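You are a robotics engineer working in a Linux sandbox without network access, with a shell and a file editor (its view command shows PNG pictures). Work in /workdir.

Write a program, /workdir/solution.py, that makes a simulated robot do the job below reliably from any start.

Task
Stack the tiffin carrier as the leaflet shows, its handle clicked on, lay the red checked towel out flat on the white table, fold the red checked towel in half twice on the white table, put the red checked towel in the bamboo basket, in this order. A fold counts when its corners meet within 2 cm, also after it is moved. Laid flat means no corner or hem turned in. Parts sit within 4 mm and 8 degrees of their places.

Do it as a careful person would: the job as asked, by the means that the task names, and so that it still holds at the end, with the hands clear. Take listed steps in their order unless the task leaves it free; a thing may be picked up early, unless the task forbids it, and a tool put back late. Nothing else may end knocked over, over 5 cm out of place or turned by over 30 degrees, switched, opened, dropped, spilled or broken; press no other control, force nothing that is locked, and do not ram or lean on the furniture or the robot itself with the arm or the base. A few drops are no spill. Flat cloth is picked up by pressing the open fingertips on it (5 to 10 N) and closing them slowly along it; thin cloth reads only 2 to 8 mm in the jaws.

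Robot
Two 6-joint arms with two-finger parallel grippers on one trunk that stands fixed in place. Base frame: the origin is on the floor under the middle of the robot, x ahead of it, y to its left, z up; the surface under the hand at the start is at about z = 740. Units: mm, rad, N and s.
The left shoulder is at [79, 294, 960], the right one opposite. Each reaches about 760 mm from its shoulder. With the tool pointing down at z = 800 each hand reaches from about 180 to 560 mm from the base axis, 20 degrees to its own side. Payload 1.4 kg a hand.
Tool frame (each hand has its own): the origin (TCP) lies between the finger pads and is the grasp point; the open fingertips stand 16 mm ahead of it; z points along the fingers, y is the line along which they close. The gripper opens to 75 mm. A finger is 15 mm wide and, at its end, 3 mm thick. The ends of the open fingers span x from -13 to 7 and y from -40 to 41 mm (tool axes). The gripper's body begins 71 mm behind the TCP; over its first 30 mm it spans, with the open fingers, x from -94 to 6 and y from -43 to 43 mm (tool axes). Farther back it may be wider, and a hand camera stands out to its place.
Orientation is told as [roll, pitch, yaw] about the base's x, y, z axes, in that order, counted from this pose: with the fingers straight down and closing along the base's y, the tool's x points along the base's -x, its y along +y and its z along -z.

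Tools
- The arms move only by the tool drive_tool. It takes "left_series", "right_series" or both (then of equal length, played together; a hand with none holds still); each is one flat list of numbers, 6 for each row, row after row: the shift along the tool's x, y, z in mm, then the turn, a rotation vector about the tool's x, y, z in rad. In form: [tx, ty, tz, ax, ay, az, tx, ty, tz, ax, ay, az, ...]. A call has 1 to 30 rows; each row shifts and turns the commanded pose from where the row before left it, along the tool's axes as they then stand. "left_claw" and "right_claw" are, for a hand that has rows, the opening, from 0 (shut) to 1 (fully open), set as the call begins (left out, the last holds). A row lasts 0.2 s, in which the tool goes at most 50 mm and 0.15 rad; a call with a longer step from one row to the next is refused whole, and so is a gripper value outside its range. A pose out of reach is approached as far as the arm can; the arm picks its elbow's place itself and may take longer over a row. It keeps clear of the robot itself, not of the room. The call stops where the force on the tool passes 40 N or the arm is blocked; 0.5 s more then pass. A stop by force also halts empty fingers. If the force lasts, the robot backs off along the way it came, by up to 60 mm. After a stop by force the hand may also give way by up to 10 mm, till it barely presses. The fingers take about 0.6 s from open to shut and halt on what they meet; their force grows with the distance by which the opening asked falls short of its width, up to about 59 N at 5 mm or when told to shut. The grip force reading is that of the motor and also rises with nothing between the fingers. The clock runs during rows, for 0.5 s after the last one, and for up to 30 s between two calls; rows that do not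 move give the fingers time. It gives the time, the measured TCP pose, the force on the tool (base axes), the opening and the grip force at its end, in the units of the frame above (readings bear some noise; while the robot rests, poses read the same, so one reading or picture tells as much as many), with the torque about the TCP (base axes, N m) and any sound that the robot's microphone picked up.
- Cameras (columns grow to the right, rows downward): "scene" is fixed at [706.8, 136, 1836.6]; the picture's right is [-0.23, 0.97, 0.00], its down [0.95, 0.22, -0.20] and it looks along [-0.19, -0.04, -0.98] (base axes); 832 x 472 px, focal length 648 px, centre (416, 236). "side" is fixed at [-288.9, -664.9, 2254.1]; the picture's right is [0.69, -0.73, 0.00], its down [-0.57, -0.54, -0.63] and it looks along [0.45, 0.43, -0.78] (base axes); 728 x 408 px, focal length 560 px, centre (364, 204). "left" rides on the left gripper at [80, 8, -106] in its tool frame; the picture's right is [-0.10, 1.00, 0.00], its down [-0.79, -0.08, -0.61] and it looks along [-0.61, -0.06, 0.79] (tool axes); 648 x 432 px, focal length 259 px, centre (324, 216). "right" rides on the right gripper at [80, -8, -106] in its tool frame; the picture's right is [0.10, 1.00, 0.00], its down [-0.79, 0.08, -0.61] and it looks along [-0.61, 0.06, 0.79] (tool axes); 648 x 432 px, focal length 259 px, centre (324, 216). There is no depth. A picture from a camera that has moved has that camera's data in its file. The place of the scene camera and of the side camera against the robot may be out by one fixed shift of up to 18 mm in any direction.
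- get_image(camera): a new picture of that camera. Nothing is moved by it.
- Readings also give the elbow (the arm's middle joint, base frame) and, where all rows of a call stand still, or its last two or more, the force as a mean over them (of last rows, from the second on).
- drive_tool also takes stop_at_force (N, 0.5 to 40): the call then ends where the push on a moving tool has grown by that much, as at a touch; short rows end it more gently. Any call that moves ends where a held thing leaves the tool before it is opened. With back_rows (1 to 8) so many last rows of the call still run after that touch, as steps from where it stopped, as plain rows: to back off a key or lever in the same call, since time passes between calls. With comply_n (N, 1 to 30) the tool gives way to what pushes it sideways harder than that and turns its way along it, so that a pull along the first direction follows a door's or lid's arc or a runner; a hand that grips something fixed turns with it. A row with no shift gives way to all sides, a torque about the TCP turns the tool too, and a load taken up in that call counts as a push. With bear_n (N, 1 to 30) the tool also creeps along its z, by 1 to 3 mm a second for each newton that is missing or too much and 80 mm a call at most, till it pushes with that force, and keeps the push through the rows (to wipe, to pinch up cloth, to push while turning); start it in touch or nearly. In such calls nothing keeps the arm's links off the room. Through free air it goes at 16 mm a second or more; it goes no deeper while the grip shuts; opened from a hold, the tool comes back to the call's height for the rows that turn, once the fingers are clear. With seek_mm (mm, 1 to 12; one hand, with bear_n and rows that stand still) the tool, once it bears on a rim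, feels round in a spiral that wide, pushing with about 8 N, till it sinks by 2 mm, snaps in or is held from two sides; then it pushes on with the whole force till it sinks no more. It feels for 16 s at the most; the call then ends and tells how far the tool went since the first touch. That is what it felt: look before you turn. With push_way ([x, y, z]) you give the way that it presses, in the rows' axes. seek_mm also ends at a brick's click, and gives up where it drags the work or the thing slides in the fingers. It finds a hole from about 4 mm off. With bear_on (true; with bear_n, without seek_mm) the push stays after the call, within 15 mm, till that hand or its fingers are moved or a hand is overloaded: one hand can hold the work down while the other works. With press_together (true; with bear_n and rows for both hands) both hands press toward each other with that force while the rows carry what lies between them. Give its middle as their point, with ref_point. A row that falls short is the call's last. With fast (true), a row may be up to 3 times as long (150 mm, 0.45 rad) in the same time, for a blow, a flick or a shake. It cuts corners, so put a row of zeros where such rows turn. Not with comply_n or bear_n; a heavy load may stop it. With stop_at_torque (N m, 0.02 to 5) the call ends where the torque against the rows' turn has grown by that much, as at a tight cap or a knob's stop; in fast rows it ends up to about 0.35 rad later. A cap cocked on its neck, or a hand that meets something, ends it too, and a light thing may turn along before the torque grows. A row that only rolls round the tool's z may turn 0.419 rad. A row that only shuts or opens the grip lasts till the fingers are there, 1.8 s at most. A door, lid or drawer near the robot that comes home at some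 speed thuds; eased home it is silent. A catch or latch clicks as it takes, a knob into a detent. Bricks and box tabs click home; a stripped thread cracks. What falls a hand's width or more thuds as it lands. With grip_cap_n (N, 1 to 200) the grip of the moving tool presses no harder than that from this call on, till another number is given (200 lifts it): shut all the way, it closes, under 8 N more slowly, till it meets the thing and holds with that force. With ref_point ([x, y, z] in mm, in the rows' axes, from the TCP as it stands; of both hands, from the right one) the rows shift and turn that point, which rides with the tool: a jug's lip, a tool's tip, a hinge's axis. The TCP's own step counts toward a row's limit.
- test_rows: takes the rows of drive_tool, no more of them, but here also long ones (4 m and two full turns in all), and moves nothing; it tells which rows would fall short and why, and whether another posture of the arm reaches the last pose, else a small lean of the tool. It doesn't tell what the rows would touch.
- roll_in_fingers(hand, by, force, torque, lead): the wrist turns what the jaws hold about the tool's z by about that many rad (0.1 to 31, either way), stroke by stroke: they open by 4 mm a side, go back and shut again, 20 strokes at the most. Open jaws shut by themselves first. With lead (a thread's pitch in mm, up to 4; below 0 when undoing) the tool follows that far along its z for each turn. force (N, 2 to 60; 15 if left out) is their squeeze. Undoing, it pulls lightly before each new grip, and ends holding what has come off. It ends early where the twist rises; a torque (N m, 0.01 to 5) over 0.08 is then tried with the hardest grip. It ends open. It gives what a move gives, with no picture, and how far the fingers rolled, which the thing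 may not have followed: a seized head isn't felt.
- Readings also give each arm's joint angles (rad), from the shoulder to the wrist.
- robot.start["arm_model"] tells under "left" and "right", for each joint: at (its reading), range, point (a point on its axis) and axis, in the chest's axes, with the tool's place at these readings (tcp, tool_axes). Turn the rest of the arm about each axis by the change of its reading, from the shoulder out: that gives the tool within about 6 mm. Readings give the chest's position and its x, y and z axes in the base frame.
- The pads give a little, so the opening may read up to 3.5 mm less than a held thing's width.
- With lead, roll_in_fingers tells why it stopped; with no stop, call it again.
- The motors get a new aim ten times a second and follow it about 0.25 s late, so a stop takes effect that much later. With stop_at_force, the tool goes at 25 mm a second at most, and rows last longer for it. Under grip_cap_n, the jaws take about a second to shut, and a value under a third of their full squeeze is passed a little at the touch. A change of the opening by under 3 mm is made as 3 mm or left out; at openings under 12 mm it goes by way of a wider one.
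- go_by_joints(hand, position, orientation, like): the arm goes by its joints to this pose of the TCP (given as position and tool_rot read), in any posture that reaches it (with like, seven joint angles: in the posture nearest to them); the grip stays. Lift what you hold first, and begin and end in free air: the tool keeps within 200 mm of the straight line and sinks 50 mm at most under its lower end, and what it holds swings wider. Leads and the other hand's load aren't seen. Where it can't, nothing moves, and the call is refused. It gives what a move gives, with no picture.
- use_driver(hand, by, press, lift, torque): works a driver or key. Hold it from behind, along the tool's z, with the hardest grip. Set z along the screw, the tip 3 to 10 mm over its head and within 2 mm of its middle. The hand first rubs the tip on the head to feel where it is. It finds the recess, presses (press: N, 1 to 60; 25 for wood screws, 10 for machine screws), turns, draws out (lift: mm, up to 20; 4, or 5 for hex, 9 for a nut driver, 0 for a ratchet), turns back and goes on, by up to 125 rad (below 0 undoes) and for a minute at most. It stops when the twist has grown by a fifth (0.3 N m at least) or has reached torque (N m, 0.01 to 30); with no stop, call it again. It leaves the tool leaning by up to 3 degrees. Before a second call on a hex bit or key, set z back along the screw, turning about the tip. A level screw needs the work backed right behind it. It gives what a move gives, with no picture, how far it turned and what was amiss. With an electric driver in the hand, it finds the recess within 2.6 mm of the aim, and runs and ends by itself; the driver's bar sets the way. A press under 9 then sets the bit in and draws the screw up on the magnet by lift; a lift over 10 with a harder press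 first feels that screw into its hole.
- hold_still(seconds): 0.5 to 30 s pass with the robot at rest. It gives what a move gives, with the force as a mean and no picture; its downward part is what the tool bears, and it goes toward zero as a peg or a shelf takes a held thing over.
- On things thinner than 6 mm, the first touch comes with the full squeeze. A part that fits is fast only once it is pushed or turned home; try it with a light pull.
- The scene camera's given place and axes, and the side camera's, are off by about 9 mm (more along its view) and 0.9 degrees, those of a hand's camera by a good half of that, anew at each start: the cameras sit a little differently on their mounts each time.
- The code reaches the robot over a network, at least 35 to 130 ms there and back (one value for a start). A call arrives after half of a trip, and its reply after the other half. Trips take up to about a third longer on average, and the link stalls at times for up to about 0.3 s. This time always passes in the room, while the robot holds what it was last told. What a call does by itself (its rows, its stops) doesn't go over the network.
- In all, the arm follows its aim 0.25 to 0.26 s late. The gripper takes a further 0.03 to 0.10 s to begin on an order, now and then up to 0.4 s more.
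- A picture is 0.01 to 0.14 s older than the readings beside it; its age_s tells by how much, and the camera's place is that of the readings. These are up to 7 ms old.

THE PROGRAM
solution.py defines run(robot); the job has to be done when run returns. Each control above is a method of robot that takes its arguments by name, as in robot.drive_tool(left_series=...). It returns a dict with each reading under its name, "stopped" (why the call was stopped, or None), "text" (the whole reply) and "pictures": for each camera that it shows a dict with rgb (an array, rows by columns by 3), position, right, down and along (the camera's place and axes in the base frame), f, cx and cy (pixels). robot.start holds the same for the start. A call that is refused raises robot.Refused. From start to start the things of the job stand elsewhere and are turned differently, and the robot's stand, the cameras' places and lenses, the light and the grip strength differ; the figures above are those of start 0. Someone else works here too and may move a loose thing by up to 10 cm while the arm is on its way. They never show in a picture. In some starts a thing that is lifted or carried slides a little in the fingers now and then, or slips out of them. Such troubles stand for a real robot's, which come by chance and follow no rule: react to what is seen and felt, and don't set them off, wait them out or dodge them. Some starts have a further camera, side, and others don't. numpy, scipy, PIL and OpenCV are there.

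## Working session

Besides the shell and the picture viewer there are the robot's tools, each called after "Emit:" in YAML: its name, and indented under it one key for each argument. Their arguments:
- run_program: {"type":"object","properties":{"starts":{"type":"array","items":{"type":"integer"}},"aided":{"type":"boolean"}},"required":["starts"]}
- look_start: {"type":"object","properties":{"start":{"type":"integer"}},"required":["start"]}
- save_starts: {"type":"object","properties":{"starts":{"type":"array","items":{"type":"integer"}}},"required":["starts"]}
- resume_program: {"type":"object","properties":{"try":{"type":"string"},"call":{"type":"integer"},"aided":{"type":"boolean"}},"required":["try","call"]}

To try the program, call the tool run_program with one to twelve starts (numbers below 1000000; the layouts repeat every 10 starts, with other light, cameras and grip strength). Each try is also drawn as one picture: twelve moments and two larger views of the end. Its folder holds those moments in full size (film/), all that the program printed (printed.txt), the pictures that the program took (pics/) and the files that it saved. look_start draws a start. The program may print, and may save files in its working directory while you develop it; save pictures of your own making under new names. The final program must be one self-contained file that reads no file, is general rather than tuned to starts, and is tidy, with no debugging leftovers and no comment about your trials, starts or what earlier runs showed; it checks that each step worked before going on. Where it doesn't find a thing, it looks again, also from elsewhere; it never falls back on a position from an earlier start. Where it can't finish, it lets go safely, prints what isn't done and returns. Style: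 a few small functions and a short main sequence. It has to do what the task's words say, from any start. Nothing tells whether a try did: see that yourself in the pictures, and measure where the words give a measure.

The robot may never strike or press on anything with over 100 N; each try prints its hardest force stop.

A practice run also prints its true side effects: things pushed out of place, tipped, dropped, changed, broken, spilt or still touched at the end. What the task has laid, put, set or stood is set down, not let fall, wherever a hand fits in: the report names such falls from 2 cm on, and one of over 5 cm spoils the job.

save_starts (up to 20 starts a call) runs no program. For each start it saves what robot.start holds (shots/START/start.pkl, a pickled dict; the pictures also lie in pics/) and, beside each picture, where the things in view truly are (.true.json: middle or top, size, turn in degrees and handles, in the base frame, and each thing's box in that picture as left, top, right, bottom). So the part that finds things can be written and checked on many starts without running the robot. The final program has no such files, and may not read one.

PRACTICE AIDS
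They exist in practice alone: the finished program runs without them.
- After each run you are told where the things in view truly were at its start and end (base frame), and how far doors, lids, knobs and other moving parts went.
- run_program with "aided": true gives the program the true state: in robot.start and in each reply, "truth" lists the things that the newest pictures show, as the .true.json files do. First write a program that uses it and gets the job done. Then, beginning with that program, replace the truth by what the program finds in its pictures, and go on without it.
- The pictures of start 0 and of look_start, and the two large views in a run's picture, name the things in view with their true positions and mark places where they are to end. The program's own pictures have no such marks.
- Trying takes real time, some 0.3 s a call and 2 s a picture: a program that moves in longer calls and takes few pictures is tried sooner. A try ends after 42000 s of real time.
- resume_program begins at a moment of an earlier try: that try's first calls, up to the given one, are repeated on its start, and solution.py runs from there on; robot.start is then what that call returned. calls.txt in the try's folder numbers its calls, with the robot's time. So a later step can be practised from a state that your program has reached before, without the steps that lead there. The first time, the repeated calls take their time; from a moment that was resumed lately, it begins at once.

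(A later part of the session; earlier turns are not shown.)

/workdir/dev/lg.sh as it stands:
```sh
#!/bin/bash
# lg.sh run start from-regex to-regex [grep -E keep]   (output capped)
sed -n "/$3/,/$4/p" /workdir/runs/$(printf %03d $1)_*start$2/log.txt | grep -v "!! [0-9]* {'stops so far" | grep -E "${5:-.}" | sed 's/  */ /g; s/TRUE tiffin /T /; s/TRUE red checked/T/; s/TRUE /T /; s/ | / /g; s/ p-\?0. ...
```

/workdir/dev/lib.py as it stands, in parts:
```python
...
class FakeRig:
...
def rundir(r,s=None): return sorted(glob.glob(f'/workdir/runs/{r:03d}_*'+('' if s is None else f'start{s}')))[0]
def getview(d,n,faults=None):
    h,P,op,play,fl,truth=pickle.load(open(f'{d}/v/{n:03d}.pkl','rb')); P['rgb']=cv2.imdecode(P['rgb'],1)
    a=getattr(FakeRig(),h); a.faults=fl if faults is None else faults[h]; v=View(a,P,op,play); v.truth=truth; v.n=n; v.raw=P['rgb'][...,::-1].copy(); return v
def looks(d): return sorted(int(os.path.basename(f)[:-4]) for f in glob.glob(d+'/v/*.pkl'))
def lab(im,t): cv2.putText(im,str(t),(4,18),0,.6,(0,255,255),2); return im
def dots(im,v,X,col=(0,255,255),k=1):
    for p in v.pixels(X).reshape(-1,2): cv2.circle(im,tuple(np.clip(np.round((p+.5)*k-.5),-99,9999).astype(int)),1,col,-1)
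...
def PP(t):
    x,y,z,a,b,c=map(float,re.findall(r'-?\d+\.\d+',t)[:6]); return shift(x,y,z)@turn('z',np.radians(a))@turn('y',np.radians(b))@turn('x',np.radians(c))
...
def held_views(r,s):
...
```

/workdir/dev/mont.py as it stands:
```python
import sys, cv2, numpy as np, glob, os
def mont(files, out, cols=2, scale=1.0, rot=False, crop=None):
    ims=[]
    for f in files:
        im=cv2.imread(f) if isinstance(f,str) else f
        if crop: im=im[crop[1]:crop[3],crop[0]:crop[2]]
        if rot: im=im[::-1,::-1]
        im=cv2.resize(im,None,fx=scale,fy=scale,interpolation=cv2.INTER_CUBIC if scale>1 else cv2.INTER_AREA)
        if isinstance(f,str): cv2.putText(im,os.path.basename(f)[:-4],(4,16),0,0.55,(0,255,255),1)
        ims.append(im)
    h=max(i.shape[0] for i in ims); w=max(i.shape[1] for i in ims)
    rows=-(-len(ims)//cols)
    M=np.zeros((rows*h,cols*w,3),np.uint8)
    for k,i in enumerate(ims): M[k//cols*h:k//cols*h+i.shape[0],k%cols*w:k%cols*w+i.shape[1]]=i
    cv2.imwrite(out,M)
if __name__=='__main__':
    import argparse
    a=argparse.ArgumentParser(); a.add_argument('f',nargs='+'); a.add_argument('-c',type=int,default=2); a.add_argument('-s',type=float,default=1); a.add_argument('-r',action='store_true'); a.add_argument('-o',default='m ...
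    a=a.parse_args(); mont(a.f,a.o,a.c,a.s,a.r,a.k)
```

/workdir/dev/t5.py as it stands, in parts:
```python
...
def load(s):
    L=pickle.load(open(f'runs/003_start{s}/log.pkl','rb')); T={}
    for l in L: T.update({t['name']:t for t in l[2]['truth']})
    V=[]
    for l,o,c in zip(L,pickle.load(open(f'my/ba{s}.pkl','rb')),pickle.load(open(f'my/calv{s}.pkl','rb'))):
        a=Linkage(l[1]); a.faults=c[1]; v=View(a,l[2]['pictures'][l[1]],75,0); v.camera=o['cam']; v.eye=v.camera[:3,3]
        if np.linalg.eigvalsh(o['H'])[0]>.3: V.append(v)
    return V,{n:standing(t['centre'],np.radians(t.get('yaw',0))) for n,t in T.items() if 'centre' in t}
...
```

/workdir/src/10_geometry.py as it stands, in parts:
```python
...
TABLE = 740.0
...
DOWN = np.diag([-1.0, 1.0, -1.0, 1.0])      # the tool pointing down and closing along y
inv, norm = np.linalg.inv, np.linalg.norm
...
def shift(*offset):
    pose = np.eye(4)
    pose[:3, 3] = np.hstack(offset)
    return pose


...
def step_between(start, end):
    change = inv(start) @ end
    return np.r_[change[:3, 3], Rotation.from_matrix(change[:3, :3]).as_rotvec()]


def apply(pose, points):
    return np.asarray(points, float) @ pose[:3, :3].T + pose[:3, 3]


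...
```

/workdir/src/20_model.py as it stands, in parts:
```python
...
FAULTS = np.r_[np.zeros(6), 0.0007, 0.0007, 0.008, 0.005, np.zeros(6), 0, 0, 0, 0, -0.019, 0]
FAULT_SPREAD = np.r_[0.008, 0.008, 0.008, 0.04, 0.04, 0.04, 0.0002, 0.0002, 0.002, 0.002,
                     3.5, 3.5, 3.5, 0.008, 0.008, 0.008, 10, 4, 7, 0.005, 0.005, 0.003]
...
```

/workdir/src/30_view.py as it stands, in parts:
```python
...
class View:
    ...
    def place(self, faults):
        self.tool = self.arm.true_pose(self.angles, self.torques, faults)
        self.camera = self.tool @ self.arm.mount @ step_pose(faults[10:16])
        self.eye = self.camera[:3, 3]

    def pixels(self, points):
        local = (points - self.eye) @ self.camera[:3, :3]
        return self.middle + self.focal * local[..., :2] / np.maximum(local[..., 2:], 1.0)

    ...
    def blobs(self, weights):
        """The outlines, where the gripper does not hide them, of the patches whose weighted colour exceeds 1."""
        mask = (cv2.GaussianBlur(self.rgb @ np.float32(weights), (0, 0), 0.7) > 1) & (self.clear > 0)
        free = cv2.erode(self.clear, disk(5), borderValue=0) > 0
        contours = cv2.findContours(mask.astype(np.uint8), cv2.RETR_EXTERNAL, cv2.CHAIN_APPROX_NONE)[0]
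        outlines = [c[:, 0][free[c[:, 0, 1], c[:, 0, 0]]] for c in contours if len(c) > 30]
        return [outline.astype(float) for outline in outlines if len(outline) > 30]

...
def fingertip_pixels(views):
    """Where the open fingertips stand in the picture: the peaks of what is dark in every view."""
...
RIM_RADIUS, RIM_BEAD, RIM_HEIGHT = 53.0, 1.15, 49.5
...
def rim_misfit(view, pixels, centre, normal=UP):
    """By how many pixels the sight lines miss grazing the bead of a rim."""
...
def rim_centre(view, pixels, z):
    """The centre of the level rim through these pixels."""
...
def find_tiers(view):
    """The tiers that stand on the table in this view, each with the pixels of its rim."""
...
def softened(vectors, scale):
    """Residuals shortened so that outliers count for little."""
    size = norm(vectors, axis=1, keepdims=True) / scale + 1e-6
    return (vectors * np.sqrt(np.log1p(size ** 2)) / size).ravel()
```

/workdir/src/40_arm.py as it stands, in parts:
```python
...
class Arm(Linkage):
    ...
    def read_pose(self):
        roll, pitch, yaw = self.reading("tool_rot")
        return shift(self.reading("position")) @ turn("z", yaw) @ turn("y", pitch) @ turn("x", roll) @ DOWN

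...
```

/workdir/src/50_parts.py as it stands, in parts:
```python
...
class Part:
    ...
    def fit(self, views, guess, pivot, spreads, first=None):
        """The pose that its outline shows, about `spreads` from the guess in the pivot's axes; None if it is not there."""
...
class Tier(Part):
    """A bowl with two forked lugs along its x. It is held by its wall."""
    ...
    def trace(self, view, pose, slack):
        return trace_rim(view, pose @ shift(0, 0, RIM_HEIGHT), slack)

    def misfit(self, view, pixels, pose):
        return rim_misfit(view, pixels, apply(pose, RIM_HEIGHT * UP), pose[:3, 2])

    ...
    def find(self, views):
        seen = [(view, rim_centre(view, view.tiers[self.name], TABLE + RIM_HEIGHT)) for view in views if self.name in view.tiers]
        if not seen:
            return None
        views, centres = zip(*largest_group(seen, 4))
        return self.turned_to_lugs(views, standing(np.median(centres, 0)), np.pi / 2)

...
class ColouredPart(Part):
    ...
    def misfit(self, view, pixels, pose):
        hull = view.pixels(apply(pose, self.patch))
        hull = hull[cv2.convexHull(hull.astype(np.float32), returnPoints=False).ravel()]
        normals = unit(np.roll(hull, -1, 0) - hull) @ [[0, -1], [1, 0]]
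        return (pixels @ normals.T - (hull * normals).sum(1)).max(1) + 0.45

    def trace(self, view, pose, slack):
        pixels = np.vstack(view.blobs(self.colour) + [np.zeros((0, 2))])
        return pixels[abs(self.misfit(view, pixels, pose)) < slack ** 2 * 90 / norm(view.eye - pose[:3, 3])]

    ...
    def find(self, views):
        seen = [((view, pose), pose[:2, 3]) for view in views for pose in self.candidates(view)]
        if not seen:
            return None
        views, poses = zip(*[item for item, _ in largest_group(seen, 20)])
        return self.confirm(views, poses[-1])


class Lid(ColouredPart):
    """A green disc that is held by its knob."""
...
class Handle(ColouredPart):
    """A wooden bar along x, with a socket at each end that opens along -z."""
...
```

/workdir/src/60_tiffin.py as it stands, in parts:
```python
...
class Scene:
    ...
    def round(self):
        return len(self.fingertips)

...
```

```bash
cd /workdir && dev/lg.sh 10 13 . ' 205 l' '^(take|survey|seen|inspect|depths|frame|held)|TRUE tiffin frame' | uniq | awk '/T frame/{if(n++%4)next}1' | cut -c1-130; cd dev; python3 - <<'E'
from lib import *
d=rundir(10,13); N=[n for n in looks(d) if 190<n<206][-2:]
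d0=rundir(10,10); M=[185]+[n for n in looks(d0) if 317<n][:3]
mont([lab(getview(d,n).raw[:350].copy(),n) for n in N]+[lab(getview(d0,n).raw[:350].copy(),n) for n in M],'/workdir/my/a.png',3,.7)
E
```

```text
 T frame ([406,300,831],-87,0)
survey <451.7 315.2 y-87.7> <484.3 -50.9 y-87.5> <453.5 121.6 y-8.0> <580.4 298.0 y89.2> <631.3 -51.2 y38.2> <573.6 118.4 749.0 y-
take rice tier left <-18.0 -48.8 53.1 y-14.9 p-8.6 r0.0> <484.3 -50.9 y-87.5> <451.7 315.2 744.0 y92.3>
seen <485.1 -52.4 y-87.5>
seen <486.2 -51.3 y-87.5>
held <-12.6 -51.0 48.0 y-14.5 p-9.0 r-0.6>
held <-13.1 -51.1 48.8 y-14.5 p-9.0 r-1.0>
frame 0.85 (<451.5 314.6 y-87.5> 0.86)
held <-13.5 -51.2 49.3 y-14.6 p-8.9 r-1.2>
held <-13.2 -51.4 49.8 y-13.7 p-3.8 r-2.4>
depths [-2.2,10.0]
held <-13.6 -51.6 50.8 y-13.7 p-3.5 r-1.7>
 T frame ([431,318,831],-87,1)
held <-12.6 -51.8 50.0 y-12.8 p0.4 r-2.3>
depths [-2.1,7.8]
held <-12.7 -51.9 50.6 y-12.4 p0.5 r-1.3>
held <-12.9 -51.9 50.5 y-12.5 p0.7 r-1.1>
depths [16.5,16.3]
held <-13.0 -51.9 50.3 y-12.7 p0.6 r-1.6>
held <-12.9 -52.0 50.3 y-12.6 p0.6 r-1.4>
held <-13.1 -52.0 50.5 y-12.7 p0.6 r-1.3>
held <-13.0 -52.0 50.5 y-12.6 p0.5 r-1.3>
 T frame ([431,318,831],-87,0)
held <-13.1 -52.0 50.5 y-12.7 p0.4 r-1.5>
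held <-13.0 -52.0 50.5 y-12.6 p0.3 r-1.5>
inspect <453.0 317.0 y-87.0> <-0.2 -0.0 -0.1 y-0.7 p0.0 r-0.3>
take rendang tier left <-27.2 -44.4 53.2 y-25.8 p-12.6 r-0.0> <453.5 121.6 y-8.0> <453.0 317.0 790.0 y93.0>
seen <453.6 121.4 y-8.0>
seen <453.5 121.8 y-8.0>
held <-23.3 -47.3 47.9 y-27.5 p-12.5 r1.3>
held <-23.0 -47.5 48.4 y-27.4 p-12.9 r0.4>
frame <452.9 317.2 743.9 y-87.7 p0.0 r-0.3> <453.0 316.5 743.9 y-87.8 p0.0 r-0.3>
held <-23.2 -47.4 48.6 y-27.5 p-12.8 r0.3>
 T frame ([435,319,831],-84,0)
held <-22.6 -47.2 47.7 y-28.1 p-12.1 r-3.3>
depths [-2.7,4.4]
held <-22.6 -47.3 48.5 y-27.3 p-12.0 r-0.1>
held <-22.6 -47.3 48.3 y-27.5 p-12.2 r0.2>
depths [14.9,13.9]
held <-22.6 -47.4 48.3 y-27.5 p-12.3 r0.3>
held <-22.7 -47.4 48.3 y-27.6 p-12.5 r0.3>
 T frame ([435,320,831],-86,0)
held <-22.8 -47.4 48.3 y-27.7 p-12.4 r0.5>
held <-22.6 -47.4 48.4 y-27.5 p-13.0 r0.4>
held <-23.0 -47.3 48.5 y-27.7 p-13.0 r0.1>
held <-22.8 -47.4 48.3 y-27.6 p-12.9 r0.4>
inspect <456.0 319.8 y-86.6> <0.4 0.5 -1.1 y-0.4 p-0.1 r0.2>
take green bean tier left <-13.5 -50.2 53.1 y-9.7 p-8.6 r0.0> <580.4 298.0 y-90.8> <456.0 319.8 836.0 y-86.6>
seen <581.7 298.6 y-90.8>
seen <580.3 298.3 y-90.8>
inspect <447.3 319.9 y-84.9> <0.3 -0.0 0.2 y-0.7 p0.1 r-0.5>
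survey <447.3 319.9 y-84.9> <579.1 298.5 y-90.0> <629.1 -51.1 y81.8> <571.8 119.1 749.0 y-102.2 p0.0 r90.0>
take green bean tier left <-38.3 -35.4 53.1 y-40.1 p-25.8 r0.0> <579.1 298.5 y90.0> <447.3 319.9 836.0 y95.1>
seen <579.9 297.1 y90.0>
seen <579.3 298.7 y90.0>
held <-34.7 -38.9 48.9 y-43.5 p-26.0 r-0.0>
held <-35.1 -38.8 48.9 y-43.9 p-25.9 r-0.1>
frame <447.3 319.6 790.2 y-85.5 p0.1 r-0.5> <445.7 320.3 790.2 y-86.1 p0.1 r-0.5>
held <-35.5 -38.7 49.3 y-43.6 p-25.8 r-0.3>
held <-35.9 -38.4 49.4 y-43.8 p-26.8 r-1.5>
depths [-1.8,-1.6]
held <-36.4 -38.2 49.7 y-44.3 p-26.7 r-0.7>
held <-36.6 -38.2 49.8 y-44.1 p-27.3 r-1.6>
depths [-1.4,-1.2]
held <-36.9 -38.0 49.9 y-44.6 p-27.3 r-0.8>
held <-36.8 -38.0 49.9 y-44.4 p-28.4 r-1.2>
depths [0.1,-1.7]
held <-36.6 -38.1 49.9 y-44.4 p-28.5 r-0.6>
held <-37.0 -38.0 50.2 y-44.3 p-29.2 r-1.6>
depths [-1.5,-1.1]
held <-37.2 -37.9 50.3 y-44.6 p-29.2 r-0.9>
held <-37.3 -37.8 50.4 y-44.4 p-29.4 r-1.5>
depths [-1.4,-1.0]
held <-37.3 -37.8 50.3 y-44.7 p-29.4 r-0.9>
held <-37.1 -38.0 50.1 y-44.7 p-29.3 r-0.6>
depths [12.3,11.4]
held <-36.8 -38.2 50.2 y-44.2 p-29.6 r-1.2>
inspect <449.5 320.8 y-86.6> <-0.7 0.0 -0.4 y1.7 p0.1 r-0.0>
take lid left <-4.8 0.0 28.0 y0.0 p-45.8 r0.0> <629.1 -51.1 y-38.2> <449.5 320.8 882.0 y-56.6>
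seen <632.1 -51.4 y-34.8>
seen <631.9 -51.0 y-35.1>
held <2.1 0.0 30.5 y0.1 p-43.5 r-0.4>
held <-0.5 -0.6 29.6 y-0.1 p-47.0 r0.6>
frame <449.4 321.4 835.6 y-84.9 p0.1 r-0.0> <449.9 318.3 835.6 y-84.3 p0.1 r-0.0>
 T frame ([430,321,831],-86,0)
inspect <450.7 319.7 y-86.7> <0.5 1.0 0.6 y0.6 p0.4 r-0.9>
take handle left <64.0 10.5 -11.1 y90.0 p46.5 r0.0> <571.8 119.1 749.0 y-102.2 p0.0 r90.0> <440.6 61.3 763.2 y135.0 p0.0 r7.4>
seen <571.2 119.2 749.0 y-102.7 p0.0 r90.0>
seen <572.4 119.3 749.0 y-103.4 p0.0 r90.0>
held <64.3 10.0 -15.8 y90.3 p45.0 r-0.1>
held <64.9 9.7 -15.6 y90.6 p47.4 r0.1>
take handle left <-2.0 0.0 6.0 y0.0> <438.7 63.7 762.5 y-48.1> <450.7 319.7 930.5 y93.3>
seen <439.5 62.6 762.5 y-48.4>
seen <440.5 61.8 762.5 y-48.3>
held <3.7 -1.1 -0.5 y0.1 p-4.8 r0.0>
held <3.6 -1.7 14.9 y0.2 p-33.4 r0.2>
frame <451.7 319.3 882.6 y-86.0 p0.4 r-0.9> <452.6 319.3 882.6 y-80.2 p0.4 r-0.9>
held <5.7 -1.6 15.5 y0.4 p-37.6 r0.2>
held <2.6 -1.4 16.2 y0.3
```

View /workdir/my/a.png

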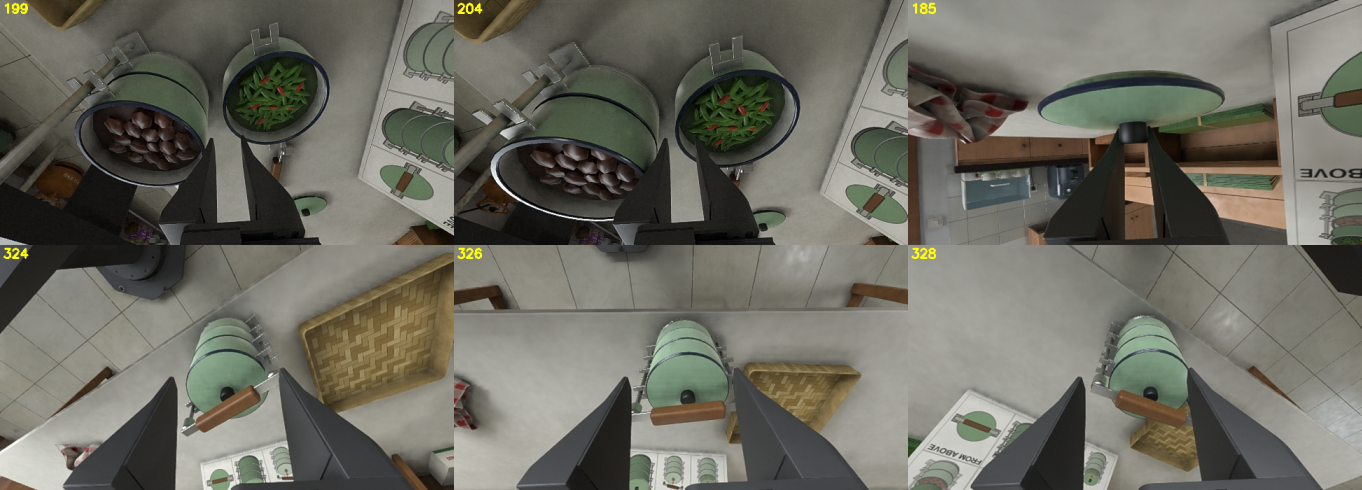

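```bash
cd /workdir && CAP=1500 dev/lg.sh 10 13 'take handle left <-2' depths '^(held|depths)|look|tiffin handle'; echo; CAP=2600 dev/lg.sh 10 14 'take handle' 'found again' | grep -v 'T [flrg]' | tail -n +12; cd dev; python3 - <<'E'
from lib import *
ims=[]
for s,sel in ((13,[2,3,4]),(12,[2,5,7])):
    H=[h for h in held_views(10,s) if h[0]=='handle']
    for k in sel:
        name,v,prev,g,G=H[k]; im=v.raw.copy(); p=v.tool@inv(g); dots(im,v,apply(p,Handle.patch)); dots(im,v,apply(p,Handle.guides),(255,0,255)); ims.append(lab(im[:330,140:510].copy(),f'{s} {v.n}'))
mont(ims,'/workdir/my/a.png',3,1)
E
```

```text
 look 436
 look 438
 T handle ([419,64,755],132,0)
 T handle ([417,65,805],132,1)
 T handle ([420,63,816],132,0)
 look 443
held <3.7 -1.1 -0.5 y0.1 p-4.8 r0.0>
 T handle ([549,333,952],-86,11)
 look 445
held <3.6 -1.7 14.9 y0.2 p-33.4 r0.2>
 T handle ([433,335,960],-83,33)
 T handle ([432,333,963],-83,34)
 T handle ([433,333,964],-83,34)
 look 448
held <5.7 -1.6 15.5 y0.4 p-37.6 r0.2>
 T handle ([432,335,962],-82,38)
 T handle ([433,336,956],-82,38)
 T handle ([432,335,956],-83,38)
 T handle ([433,335,957],-82,38)
 T handle ([434,335,957],-82,38)
 T handle ([433,335,957],-82,38)
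 T handle ([432,335,957],-83,38)
 T handle ([433,336,950],-84,38)
 look 458
held <2.6 -1.4 16.2 y0.3 p-36.3 r0.3>
depths [-1.2,2.3]
 look 568
 look 572
 T handle ([398,69,809],135,1)
 T handle ([401,67,816],135,0)
 look 581
held <4.2 -1.1 -0.8 y0.1 p-5.4 r0.0>
 T handle ([549,322,952],93,12)
 look 583
held <4.3 -1.4 -0.9 y-0.3 p-5.5 r0.1>
 T handle ([434,317,945],93,6)
 T handle ([432,316,945],93,6)
 look 586
held <3.7 -1.6 -0.0 y-0.6 p-4.8 r0.0>
 T handle ([431,314,940],92,5)
 T handle ([432,314,940],93,5)
 T handle ([432,314,940],92,5)
 T handle ([432,314,939],93,5)
 T handle ([436,312,915],92,6)
 look 595
held <3.4 -1.9 -0.0 y-1.1 p-5.2 r0.0>
depths [15.4,16.2]
 look 649
 look 651
 T handle ([558,292,749],107,90)
 T handle ([557,292,802],107,89)
 T handle ([558,291,812],107,90)
 look 656
held <2.8 17.0 1.4 y38.2 p0.6 r-89.6>
 T handle ([423,67,824],-150,89)
 T handle ([424,67,786],-151,90)
 T handl
 . 187 l t216 n3 <527.3 102.5 744.6 y3.8 p-43.8 r-0.3> F [0.7,-0.2,1.2] op 13.90
 T handle ([516,166,749],-86,89)
 . 188 l t218 n5 <521.8 105.3 793.4 y3.0 p-42.6 r1.0> F [0.0,-0.2,-1.6] op 13.90
 T handle ([511,169,799],-86,88)
 . 189 l t218 n1 <526.6 102.4 805.8 y3.6 p-43.3 r0.2> F [-0.6,0.5,-2.5] op 13.90
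 T handle ([516,166,810],-86,89)
 look 190
held <63.3 10.1 -12.0 y90.2 p49.3 r-0.0>
 . 191 l t225 n29 <387.9 109.9 803.6 y-134.1 p42.0 r0.1> F [1.6,-2.4,-1.6] op 13.90
 T handle ([436,64,816],136,3)
 look 192
held <63.9 12.0 -10.0 y90.5 p43.3 r0.0>
 . 193 l t226 n4 <383.5 103.4 757.3 y-134.6 p35.9 r0.7> F [-0.7,-0.3,-0.6] op 13.90
 T handle ([431,57,771],135,9)
 . 194 l t227 n1 <382.2 106.7 752.7 y-134.8 p35.8 r-0.0> F [-0.4,3.1,1.1] op 13.90
 T handle ([432,61,766],135,10)
 . 195 l t228 n3 <384.0 108.1 746.1 y-134.5 p36.3 r0.3> F [-1.8,0.6,2.3] op 13.90
 T handle ([432,62,760],135,9)
 . 196 l t230 n3 <384.7 108.1 746.1 y-134.3 p36.5 r0.4> F [-1.6,0.0,1.6] op 25.70
 T handle ([449,78,749],132,90)
 . 197 l t231 n3 <366.0 91.5 754.7 y-134.0 p36.6 r0.0> F [0.2,1.6,-1.2] op 25.70
 . 198 l t232 n1 <365.2 89.5 757.2 y-134.1 p36.4 r0.4> F [1.0,-1.1,-1.2] op 25.70
 . 199 l t233 n5 <365.0 88.3 857.3 y-134.3 p36.3 r0.4> F [0.4,-0.2,0.0] op 25.70
 . 200 l t236 n9 <428.7 64.9 856.8 y-85.0 p-3.5 r4.5> F [-5.2,3.2,-1.5] op 25.70
 look 201
 . 202 l t238 n7 <425.4 63.3 854.5 y-33.2 p-5.9 r0.1> F [3.7,-2.9,1.4] op 25.70
 look 203
 . 204 l t240 n7 <422.5 59.0 848.4 y18.7 p-2.8 r-4.2> F [-3.1,1.1,-0.5] op 25.70
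 look 205
handle stances 0.13 0.27 0.90
found again <448.4 82.9 749.0 y132.1 p0.0 r90.0>
take handle left <2.0 11.0 0.0 y180.0 p0.0 r90.0> <448.4 82.9 749.0 y132.1 p0.0 r90.0> <426.0 60.0 749.0 y85.4 p0.0 r90.0>
 . 206 l t243 n10 <447.0 89.9 811.1 y-46.4 p-0.6 r0.2> F [1.7,-0.9,0.2] op 33.80
 . 207 l t244 n1 <442.7 88.4 802.8 y-48.1 p0.1 r-0.1> F [5.4,-2.5,-0.
```

View /workdir/my/a.png

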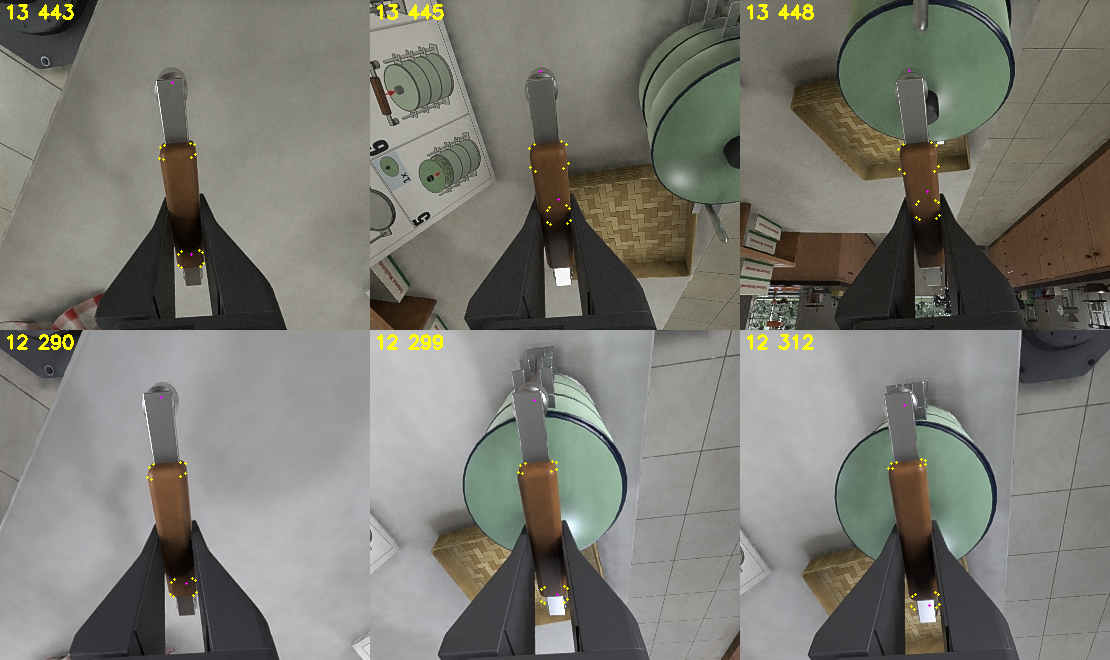

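```bash
cd /workdir/dev; python3 - <<'E'
from lib import *
for r,s in [(10,x) for x in (10,11,12,13,14,17)]+[(9,5),(9,7),(9,9)]:
    d=rundir(r,s); out=[]; nom=None
    for l in open(d+'/log.txt'):
        if l.startswith('take'): nom=PP(l)@DOWN; nm=l[5:8]
        if l.startswith('held') and nom is not None:
            st=step_between(nom,PP(l)@DOWN); out.append('%s %.0f,%.0f,%.0f'%(nm,st[0],st[2],np.degrees(st[4]))); nom=None
    print(s,' | '.join(out[:7]), [l[7:75] for l in open(d+'/log.txt') if 'cal left' in l][1])
v=getview(rundir(10,10),185); L=Lid('l',0); g=v.tool@inv(PP('-5.1 0.0 27.3 0.0 -51.6 0.0')@DOWN)
B=v.blobs(L.colour); print([len(b) for b in B], v.rgb[150,320], len(L.trace(v,g,6)))
for b in B: print(np.percentile(abs(L.misfit(v,b,g)),[10,50,90]))
E
cd ..; for s in 10 11 12 13 14 17; do dev/lg.sh 10 $s 'take handle' 'found again' 'tiffin handle|op 25' | grep -B1 -m1 'op 25' | head -1; done; W=200 dev/lg.sh 10 17 . real 'TROUBLE|take' | cut -c1-110 | head -9
```

```text
10 ric -0,2,0 | ren 0,1,0 | gre -0,0,-0 | lid -1,-1,-0 | han 2,1,4 | han 1,4,-4 | han -1,2,-7 left [-0.5,0.1,0.2,-1.9,1.3,0.6] [0.5,1.4,15.4] [-3.2,-1.6,-1.4] 4.3
11 ric 0,2,-0 | ren -1,1,0 | gre -1,1,0 | lid -6,3,2 | han 1,1,1 | han -1,2,-4 | han -1,3,-2 left [0.4,0.0,0.4,-2.3,-3.0,0.2] [2.8,-0.6,-4.5] [-4.7,3.9,-1.7] 2.8
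12 ric 1,1,0 | ren 0,1,0 | gre -0,-1,0 | lid -0,-1,-0 | han 0,-0,3 | han -2,1,-5 | han 1,0,-5 left [-0.3,0.3,0.2,-1.0,0.7,2.8] [4.4,-1.1,-2.8] [-5.8,0.9,-1.7] 4.6
13 ric -5,6,-0 | ren -4,6,0 | gre -3,6,-0 | lid -7,3,2 | han -3,4,-2 | han -6,6,-5 | han -6,7,-5 left [-0.2,0.3,0.4,-2.1,0.1,-1.4] [-0.3,-3.6,-18.2] [13.8,-1.5,-0.9]
14 ric 0,2,0 | ren -0,1,-0 | gre -0,1,0 | lid -3,-0,-1 | han -0,1,3 | han -3,8,-6 | han -0,4,-8 left [0.2,-0.2,0.5,-0.6,-1.6,0.0] [2.0,-3.2,-1.3] [-5.5,2.2,-3.1] 2.
17 ric -2,1,-0 | ren -1,2,-0 | gre 0,-2,-0 | lid -0,-2,-0 | han -0,0,4 | han -3,2,171 | han 3,6,-9 left [-0.1,0.2,0.2,-0.9,-2.7,4.6] [-2.5,-3.6,7.0] [-2.7,2.8,-2.2] 4.
5 ric -2,2,0 | ren 0,1,-0 | gre -0,2,-0 | lid -3,0,-1 left [-0.0,0.0,0.3,2.8,-0.5,2.7] [3.1,-2.1,5.8] [-2.8,-0.9,-4.7] 2.1
7 ric -2,1,-0 | ren -1,1,-0 | gre -2,1,-0 | lid -4,1,-1 left [-0.1,-0.1,0.2,-0.8,-2.7,4.9] [-2.8,1.7,0.6] [-2.5,3.4,-3.3] 1.
9 ric -1,1,0 | ric -2,2,-0 | ren -1,1,1 | gre 0,-0,0 | lid 0,-0,1 | han 1,-2,4 | han -1,2,-4 left [-0.1,-0.0,0.1,-1.6,0.4,2.3] [2.7,-1.5,-0.9] [-1.6,1.7,-3.5] 2.
[60, 97, 82, 53, 212, 36, 145, 117, 752, 205, 126] [0.64 0.8  0.69] 754
[248.93 257.4  262.14]
[257.17 273.84 283.26]
[244.05 254.77 266.75]
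[228.15 234.34 240.09]
[ 87.71 108.05 132.49]
[76.73 83.58 94.6 ]
[ 77.63  96.21 118.8 ]
[151.94 174.5  197.62]
[ 1.56  6.83 47.97]
[20.76 23.05 27.23]
[150.68 172.32 199.76]
 T handle ([421,23,759],135,8)
 T handle ([422,63,759],136,12)
 T handle ([423,20,757],135,11)
 T handle ([420,63,759],135,6)
 T handle ([432,62,760],135,9)
take rice tier left <-18.0 48.8 53.1 y14.9 p-8.6 r0.0> <407.8 -48.4 y9.9> <398.5 255.8 744.0 y-2.7>
TROUBLE the rice tier is not where it was
take rice tier left <-18.0 48.8 53.1 y14.9 p-8.6 r0.0> <464.3 -44.2 y9.2> <397.6 255.6 744.0 y-2.2>
take rendang tier left <-18.3 48.7 53.2 y14.9 p-12.6 r0.0> <418.4 99.8 y8.3> <399.0 255.3 790.0 y-2.3>
take green bean tier left <-38.3 35.4 53.1 y40.1 p-25.8 r0.0> <572.1 293.3 y-80.8> <398.3 254.6 836.0 y-2.4>
take lid left <-4.3 0.0 28.7 y0.0 p-40.1 r0.0> <582.9 -54.0 y-31.3> <398.4 254.7 882.0 y-1.8>
take handle left <64.0 10.5 -11.1 y90.0 p46.5 r0.0> <562.5 95.4 749.0 y-108.4 p0.0 r90.0> <420.3 21.3 763.2 y1
TROUBLE stopped in row 23 (left hand): the held thing left the tool; the commanded pose is now the measured on
take handle left <2.0 11.0 0.0 y180.0 p0.0 r90.0> <458.9 63.9 749.0 y148.6 p0.0 r90.0> <418.5 59.2 749.0 y84.8
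```

```bash
cd /workdir/dev; cat > t20.py <<'E'
from lib import *
import lib
def calib(d,N,tipsets,extra,zs):
    V=[getview(d,n) for n in N]; V=[v for v in V if v.arm.name=='left']; arm=V[0].arm; arm.faults=V[-1].arm.faults.copy()
    for v in V: v.arm=arm; v.place(arm.faults); v.f0=v.focal; v.t=find_tiers(v)
    tips=fingertip_pixels(V[:7]); SP=FAULT_SPREAD.copy(); SP[12]=zs
    def und(p,k): q=(p-V[0].middle)/260; return V[0].middle+260*q*(1+k*(q**2).sum(-1,keepdims=True))
    def mis(x):
        f=FAULTS+SP*x[:22]; R=[x]; C={}; k=extra[1]*x[23]
        for v in V:
            v.place(f); v.focal=v.f0*(1+extra[0]*x[22])
            for n,p in v.t.items():
                p=und(p,k); c=rim_centre(v,p,TABLE+RIM_HEIGHT); R.append(softened(rim_misfit(v,p,c)[:,None],.6)*.7); C.setdefault((n,tuple(v.truth[n]['centre'])),[]).append(c[:2])
        for P in C.values():
            R.append(softened(np.array([a-b for a,b in itertools.combinations(P,2)]).reshape(-1,2),2)*2/np.sqrt(len(P)))
        v=V[6]; mis.t=[v.pixels(apply(v.tool,t))-und(p,k) for t,p in tips]; R+=[softened(np.array([e]),3) for e in mis.t]
        return np.concatenate(R)
    r=least_squares(mis,np.r_[(arm.faults-FAULTS)/SP,0,0],ftol=1e-4,max_nfev=25); f=FAULTS+SP*r.x[:22]; mis(r.x)
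    return 'c%.0f cam%s sh%s f%.3f k%.3f tip%s'%(r.cost,f[10:13].round(0),f[16:19].round(0),extra[0]*r.x[22],extra[1]*r.x[23],np.ravel(mis.t).round(0))
for s in (10,13,12,17):
    d=rundir(10,s); N=looks(d)[:14]; print(s,getview(d,N[-1]).focal)
    for ex,zs in (((0,0),3.5),((0,0),9),((.03,.03),9)): print('  ',calib(d,N,0,ex,zs))
E
python3 t20.py
```

```text
10 258.9
   c52 cam[ 1.  1. 15.] sh[ 0.  0. -3.] f0.000 k0.000 tip[-1.  0. -0.  0.]
   c44 cam[ 1.  1. 16.] sh[ 0. -0. -3.] f0.000 k0.000 tip[-1.  0.  0.  0.]
   c44 cam[ 1.  1. 16.] sh[-0. -0. -3.] f-0.001 k-0.000 tip[-1.  0.  0.  0.]
13 258.9
   c54 cam[ -1.  -3. -18.] sh[-0. -0.  1.] f0.000 k0.000 tip[ 1.  0. -4.  2.]
   c43 cam[ -1.  -3. -18.] sh[0. 0. 1.] f0.000 k0.000 tip[ 1.  0. -4.  1.]
   c42 cam[ -1.  -3. -17.] sh[ 0. -0.  1.] f-0.004 k0.003 tip[ 1.  0. -4.  1.]
12 258.9
   c46 cam[ 4. -1. -3.] sh[-0.  0. -3.] f0.000 k0.000 tip[-0. -0. -0.  0.]
   c45 cam[ 4. -1. -3.] sh[ 0. -0. -4.] f0.000 k0.000 tip[-0. -0. -0.  0.]
   c45 cam[ 4. -1. -3.] sh[ 0.  0. -4.] f0.001 k-0.000 tip[-0. -0. -0.  0.]
17 258.9
   c27 cam[-3. -4.  7.] sh[-0. -0. -3.] f0.000 k0.000 tip[-0. -0.  0.  0.]
   c26 cam[-3. -4.  7.] sh[-0. -0. -3.] f0.000 k0.000 tip[-0. -0.  0.  0.]
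   c25 cam[-3. -4.  8.] sh[ 0.  0. -2.] f-0.003 k-0.000 tip[-1. -0.  0. -0.]
```

```bash
cd /workdir/dev; python3 - <<'E'
from lib import *
for s in (13,10):
    d=rundir(10,s); T=Tier('rice tier',0)
    for n in looks(d)[10:14]:
        v=getview(d,n,{'left':getview(d,looks(d)[13]).arm.faults}); v.tiers=find_tiers(v); p=T.find([v]); q=T.fit([v],p,p,np.array([10,10,10,.05,.05,0])); print(s,n,p[:3,3],q[:3,3],v.tool[:3,3])
E
cd ..; CAP=1800 dev/lg.sh 10 13 'take rice' held; cd dev; python3 - <<'E'
from lib import *
ims=[]
for s in (13,10):
    d=rundir(10,s)
    for n in looks(d)[11:15:3]:
        v=getview(d,n,{'left':getview(d,looks(d)[13]).arm.faults}); im=v.raw.copy(); dots(im,v,apply(v.tool,[[5.2,k*(v.opening/2+2),16] for k in (1,-1)])); ims.append(im[60:330,170:480])
mont(ims,'/workdir/my/a.png',4,1)
E
```

```text
13 26 [483.5 -50.9 740. ] [483.29 -51.21 740.03] [323.65 122.91 990.55]
13 28 [483.31 -50.4  740.  ] [483.28 -50.95 739.62] [442.68 134.18 994.59]
13 31 [485.14 -52.32 740.  ] [484.94 -52.27 740.07] [433.14 -40.36 847.87]
13 40 [486.25 -51.33 740.  ] [486.19 -51.25 739.81] [434.86 -40.11 813.12]
10 25 [441.11 -58.98 740.  ] [442.53 -60.68 737.93] [304.02 126.95 997.62]
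10 27 [439.93 -59.98 740.  ] [439.77 -59.91 739.93] [418.84 138.25 999.6 ]
10 31 [439.6  -60.42 740.  ] [439.23 -60.51 739.79] [413.76 -15.14 850.58]
10 41 [441.48 -59.23 740.  ] [441.13 -59.24 740.18] [415.78 -14.2  818.17]
take rice tier left <-18.0 -48.8 53.1 y-14.9 p-8.6 r0.0> <484.3 -50.9 y-87.5> <451.7 315.2 744.0 y92.3>
 . 29 l t50 n15 <437.9 -28.5 837.2 y-102.0 p-8.2 r0.3> F [-6.0,5.2,-0.5] op 23.20
 . 30 l t51 n1 <435.2 -33.4 835.7 y-102.5 p-8.6 r0.2> F [-2.0,1.3,-0.1] op 23.20
 look 31
seen <485.1 -52.4 y-87.5>
 . 32 l t52 n3 <435.3 -36.2 803.1 y-102.8 p-8.7 r0.4> F [1.8,-1.7,0.4] op 23.20
 . 33 l t53 n1 <434.5 -35.3 798.7 y-102.6 p-8.3 r-0.3> F [3.2,-3.3,0.2] op 23.20
 . 34 l t54 n1 <432.6 -32.6 794.5 y-102.3 p-8.4 r-0.6> F [2.1,-2.8,0.4] op 23.20
 . 35 l t54 n1 <437.9 -36.2 805.3 y-102.5 p-8.9 r0.3> F [1.9,-1.9,-0.6] op 23.20
 . 36 l t55 n1 <435.6 -32.9 798.5 y-102.3 p-8.6 r-0.3> F [-4.1,2.5,0.0] op 23.20
 . 37 l t56 n1 <437.2 -34.4 802.2 y-102.3 p-8.8 r0.0> F [-1.4,0.6,0.0] op 23.20
 . 38 l t56 n1 <437.2 -34.4 802.3 y-102.3 p-8.8 r0.0> F [0.0,0.4,0.2] op 23.20
 . 39 l t57 n1 <437.1 -33.2 801.2 y-102.3 p-8.5 r-0.1> F [-2.7,1.7,0.0] op 23.20
 look 40
seen <486.2 -51.3 y-87.5>
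 . 41 l t59 n3 <438.9 -34.6 779.2 y-102.3 p-8.9 r0.5> F [4.6,-5.1,-0.2] op 23.20
 . 42 l t59 n1 <436.8 -33.3 776.8 y-102.4 p-8.6 r0.1> F [1.3,-1.2,0.6] op 23.20
 . 43 l t61 n3 <435.9 -33.4 776.6 y-102.3 p-8.7 r-0.1> F [0.4,-1.3,1.9] op 3.00
 T rice tier ([465,-51,766],-87,1)
 . 44 l t62 n5 <429.0 -28.2 818.1 y-102.0 p-7.3 r-2.6> F [6.5,-5.7,-2.3] op 3.00
 T rice tier ([459,-44,806],-87,2)
 . 45 l t63 n1 <435.2 -32.1 835.6 y-102.1 p-8.7 r-0.6> F [0.1,-0.5,-3.4] op 3.00
 T rice tier ([464,-49,825],-87,1)
 look 46
held <-12.6 -51.0 48.0 y-14.5 p-9.0 r-0.6>
```

View /workdir/my/a.png

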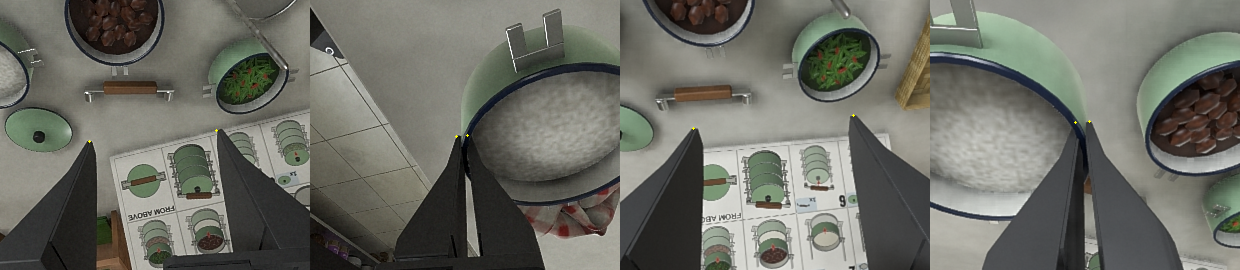

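```bash
cd /workdir/dev; python3 - <<'E'
from lib import *
for s in range(0,20):
    rig=FakeRig(); rig.readings=pickle.load(open(f'/workdir/shots/{s}/start.pkl','rb')); o=[]
    for a in rig.arms:
        P=rig.readings['pictures'][a.name]; c=shift(P['position']); c[:3,:3]=np.c_[P['right'],P['down'],P['along']]
        m=inv(a.read_pose())@c; o.append('%s %.1f f%.0f'%((m-a.mount)[:3,3].round(0),np.degrees(norm(step_between(m,a.mount)[3:])),P['f']))
    print(s,*o,end=' | ' if s%2==0 else '\n')
E
```

```text
0 [-0. -0.  0.] 0.1 f259 [ 0. -0. -0.] 0.2 f259 | 1 [-0.  0.  0.] 0.0 f259 [ 1. -0. -0.] 0.1 f259
2 [-0.  0.  0.] 0.1 f259 [ 0.  0. -0.] 0.1 f259 | 3 [-0.  0.  0.] 0.1 f259 [ 1. -0.  0.] 0.1 f259
4 [-0. -0.  1.] 0.1 f259 [ 1. -0. -1.] 0.1 f259 | 5 [-0. -0.  0.] 0.1 f259 [ 0.  0. -0.] 0.1 f259
6 [-0. -0.  0.] 0.1 f259 [ 0. -0. -0.] 0.1 f259 | 7 [-0. -0.  1.] 0.1 f259 [ 1. -0.  0.] 0.1 f259
8 [-0. -0.  0.] 0.1 f259 [ 1.  0. -0.] 0.2 f259 | 9 [-0. -0.  0.] 0.1 f259 [ 0. -0. -0.] 0.1 f259
10 [-0. -0.  1.] 0.1 f259 [ 0.  0. -0.] 0.0 f259 | 11 [-0. -0.  0.] 0.1 f259 [ 1.  0. -0.] 0.1 f259
12 [-0. -0.  1.] 0.1 f259 [ 0.  0. -0.] 0.1 f259 | 13 [-4. -0.  5.] 0.1 f259 [ 1. -0. -0.] 0.1 f259
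14 [-0. -0.  0.] 0.1 f259 [ 0. -0. -0.] 0.1 f259 | 15 [ 0. -0.  0.] 0.2 f259 [ 1. -0. -0.] 0.2 f259
16 [-3. -0.  4.] 0.1 f259 [ 1. -0. -0.] 0.1 f259 | 17 [-0.  0.  0.] 0.1 f259 [ 1. -0. -0.] 0.2 f259
18 [-0. -0.  0.] 0.1 f259 [ 0. -0. -0.] 0.1 f259 | 19 [-0. -0.  1.] 0.1 f259 [ 0. -0. -0.] 0.0 f259
```

```bash
cd /workdir; for s in 10 11 12 14 17; do echo == $s; dev/lg.sh 10 $s 'take lid' inspect '^(held|inspect|seat|take)|tiffin lid' | awk '/T lid/{l=$0;next}{if(l&&/seat|insp/)print l;l="";print}' | tail -8 | sed 's/take lid left//; s/> <.*> <.*/>/' | tr '\n' ' '; echo; done
```

```text
== 10
inspect <389.5 259.4 y-81.1> <-0.7 -0.2 -0.2 y-0.4 p-0.3 r-0.6>  <-5.1 0.0 27.3 y0.0 p-51.6 r0.0> held <-5.1 0.1 28.2 y0.0 p-51.6 r0.0> held <-5.8 0.3 28.8 y-0.0 p-52.3 r0.4>  T lid ([387,262,895],-119,0) seat <1.8 0.2 -1.6 y0.1 p-0.5 r-0.1>  T lid ([386,262,895],-119,0) inspect <389.1 259.8 y-81.7> <-0.5 0.4 0.5 y0.4 p0.1 r-1.3> 
== 11
 <-4.8 0.0 28.0 y0.0 p-45.8 r0.0> held <2.1 -0.0 30.2 y-0.0 p-43.7 r0.4> held <-2.9 0.3 30.2 y-0.1 p-46.2 r0.5>  T lid ([422,301,895],-152,0) seat <0.4 1.6 -1.3 y0.4 p-0.1 r0.1> inspect <423.8 297.1 y87.3> <1.8 -0.5 -0.6 y0.1 p0.2 r0.6> 
== 12
 <-4.8 0.0 28.0 y0.0 p-45.8 r0.0> held <-5.2 -0.0 28.9 y-0.0 p-46.0 r0.3> held <-5.8 0.0 29.2 y-0.1 p-46.1 r0.6>  T lid ([431,252,895],-115,0) seat <1.8 1.2 -1.8 y0.1 p-0.4 r0.0> inspect <425.6 250.6 y88.1> <1.3 -1.4 -0.1 y-0.1 p-0.2 r0.9> 
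== 14
 <-3.2 0.0 29.9 y0.0 p-28.6 r0.0> held <-0.9 0.4 31.6 y-0.0 p-29.5 r0.6> held <-1.1 0.5 31.7 y-0.0 p-29.4 r0.6>  T lid ([368,303,895],157,0) seat <0.4 1.1 -2.0 y-0.0 p-0.2 r0.1> inspect <361.5 300.3 y-89.5> <-2.0 0.7 -1.3 y0.7 p-0.2 r-1.0> 
== 17
 <-4.3 0.0 28.7 y0.0 p-40.1 r0.0> held <-5.2 0.5 30.2 y0.1 p-40.1 r-0.1> held <-5.1 0.4 30.3 y0.0 p-40.5 r0.1>  T lid ([402,264,895],-55,0) seat <2.7 1.2 -2.2 y0.3 p-0.8 r-0.1>  T lid ([402,263,895],-55,0) inspect <399.0 255.3 y-2.5> <1.9 -0.2 -1.1 y0.1 p-0.1 r-0.3> 
```

```bash
cd /workdir; W=260 dev/lg.sh 10 10 ' 183 l' ' 189 l' | grep -v 'T [frg]' | head -16; dev/lg.sh 10 17 'left the tool' real 'tiffin handle|op 2[5-6]|^take|found' | awk '/T handle/{l=$0;next}{if(l&&/op 2/&&!p)print l; p=/op 2/; if(!p)print}' | head -14 | cut -c1-150
```

```text
 . 183 l t205 n4 <608.3 -93.1 786.5 y-40.8 p-47.8 r-0.7> F [7.9,-4.5,-1.2] op 17.30
 T lid ([598,-84,785],-92,5)
 . 184 l t206 n1 <617.6 -99.8 810.6 y-41.3 p-50.9 r-0.1> F [-5.1,4.4,-0.9] op 17.30
 T lid ([607,-90,810],-92,1)
 look 185
TROUBLE the lid is not in the hand as it should be
 . 186 l t207 n8 <616.7 -99.1 809.7 y-41.2 p-50.6 r-0.2> F [0.6,0.5,0.1] op 17.30 stop_at_force=8
 !! 186 {'stopped': "stopped in row 1 (left hand): the force on the tool changed by as much as was asked; the commanded pose now lies on the row's line, as far along as the tool got", 'stopped in row 1 (left hand)': "the force on the tool changed by as much as
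 T lid ([607,-90,809],-92,2)
 . 187 l t209 n3 <617.2 -99.4 810.0 y-41.3 p-50.8 r-0.1> F [0.0,0.8,-0.4] op 29.30
 T lid ([607,-90,753],-92,0)
 . 188 l t209 n1 <617.4 -99.7 810.5 y-41.3 p-51.0 r-0.1> F [0.6,0.0,0.4] op 29.30
 . 189 l t212 n8 <619.6 -99.7 966.9 y-42.8 p-59.6 r1.7> F [7.7,-4.3,2.1] op 29.30
take handle left <2.0 11.0 0.0 y180.0 p0.0 r90.0> <458.9 63.9 749.0 y148.6 p0.0 r90.0> <418.5 59.2 749.0 y84.8 p-0.0 r90.0>
 T handle ([416,63,749],85,89)
found again <406.6 59.5 749.0 y87.4 p0.0 r90.0>
take handle left <2.0 11.0 0.0 y180.0 p0.0 r90.0> <406.6 59.5 749.0 y87.4 p0.0 r90.0> <418.5 59.2 749.0 y84.8 p0.0 r90.0>
 T handle ([415,64,752],84,90)
found again <410.4 57.5 749.0 y87.5 p0.0 r90.0>
take handle left <2.0 11.0 0.0 y180.0 p0.0 r90.0> <410.4 57.5 749.0 y87.5 p0.0 r90.0> <418.5 59.2 749.0 y84.8 p0.0 r90.0>
 T handle ([414,63,752],85,90)
take handle left <2.0 11.0 0.0 y180.0 p0.0 r90.0> <419.2 53.9 749.0 y84.8 p0.0 r90.0> <418.5 59.2 749.0 y84.8 p-0.0 r90.0>
 T handle ([414,64,750],85,90)
found again <413.4 57.4 749.0 y85.8 p0.0 r90.0>
take handle left <2.0 11.0 0.0 y180.0 p0.0 r90.0> <413.4 57.4 749.0 y85.8 p0.0 r90.0> <418.5 59.2 749.0 y84.8 p0.0 r90.0>
 T handle ([415,64,751],85,90)
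 . 459 l t553 n1 <417.9 62.7 77
```

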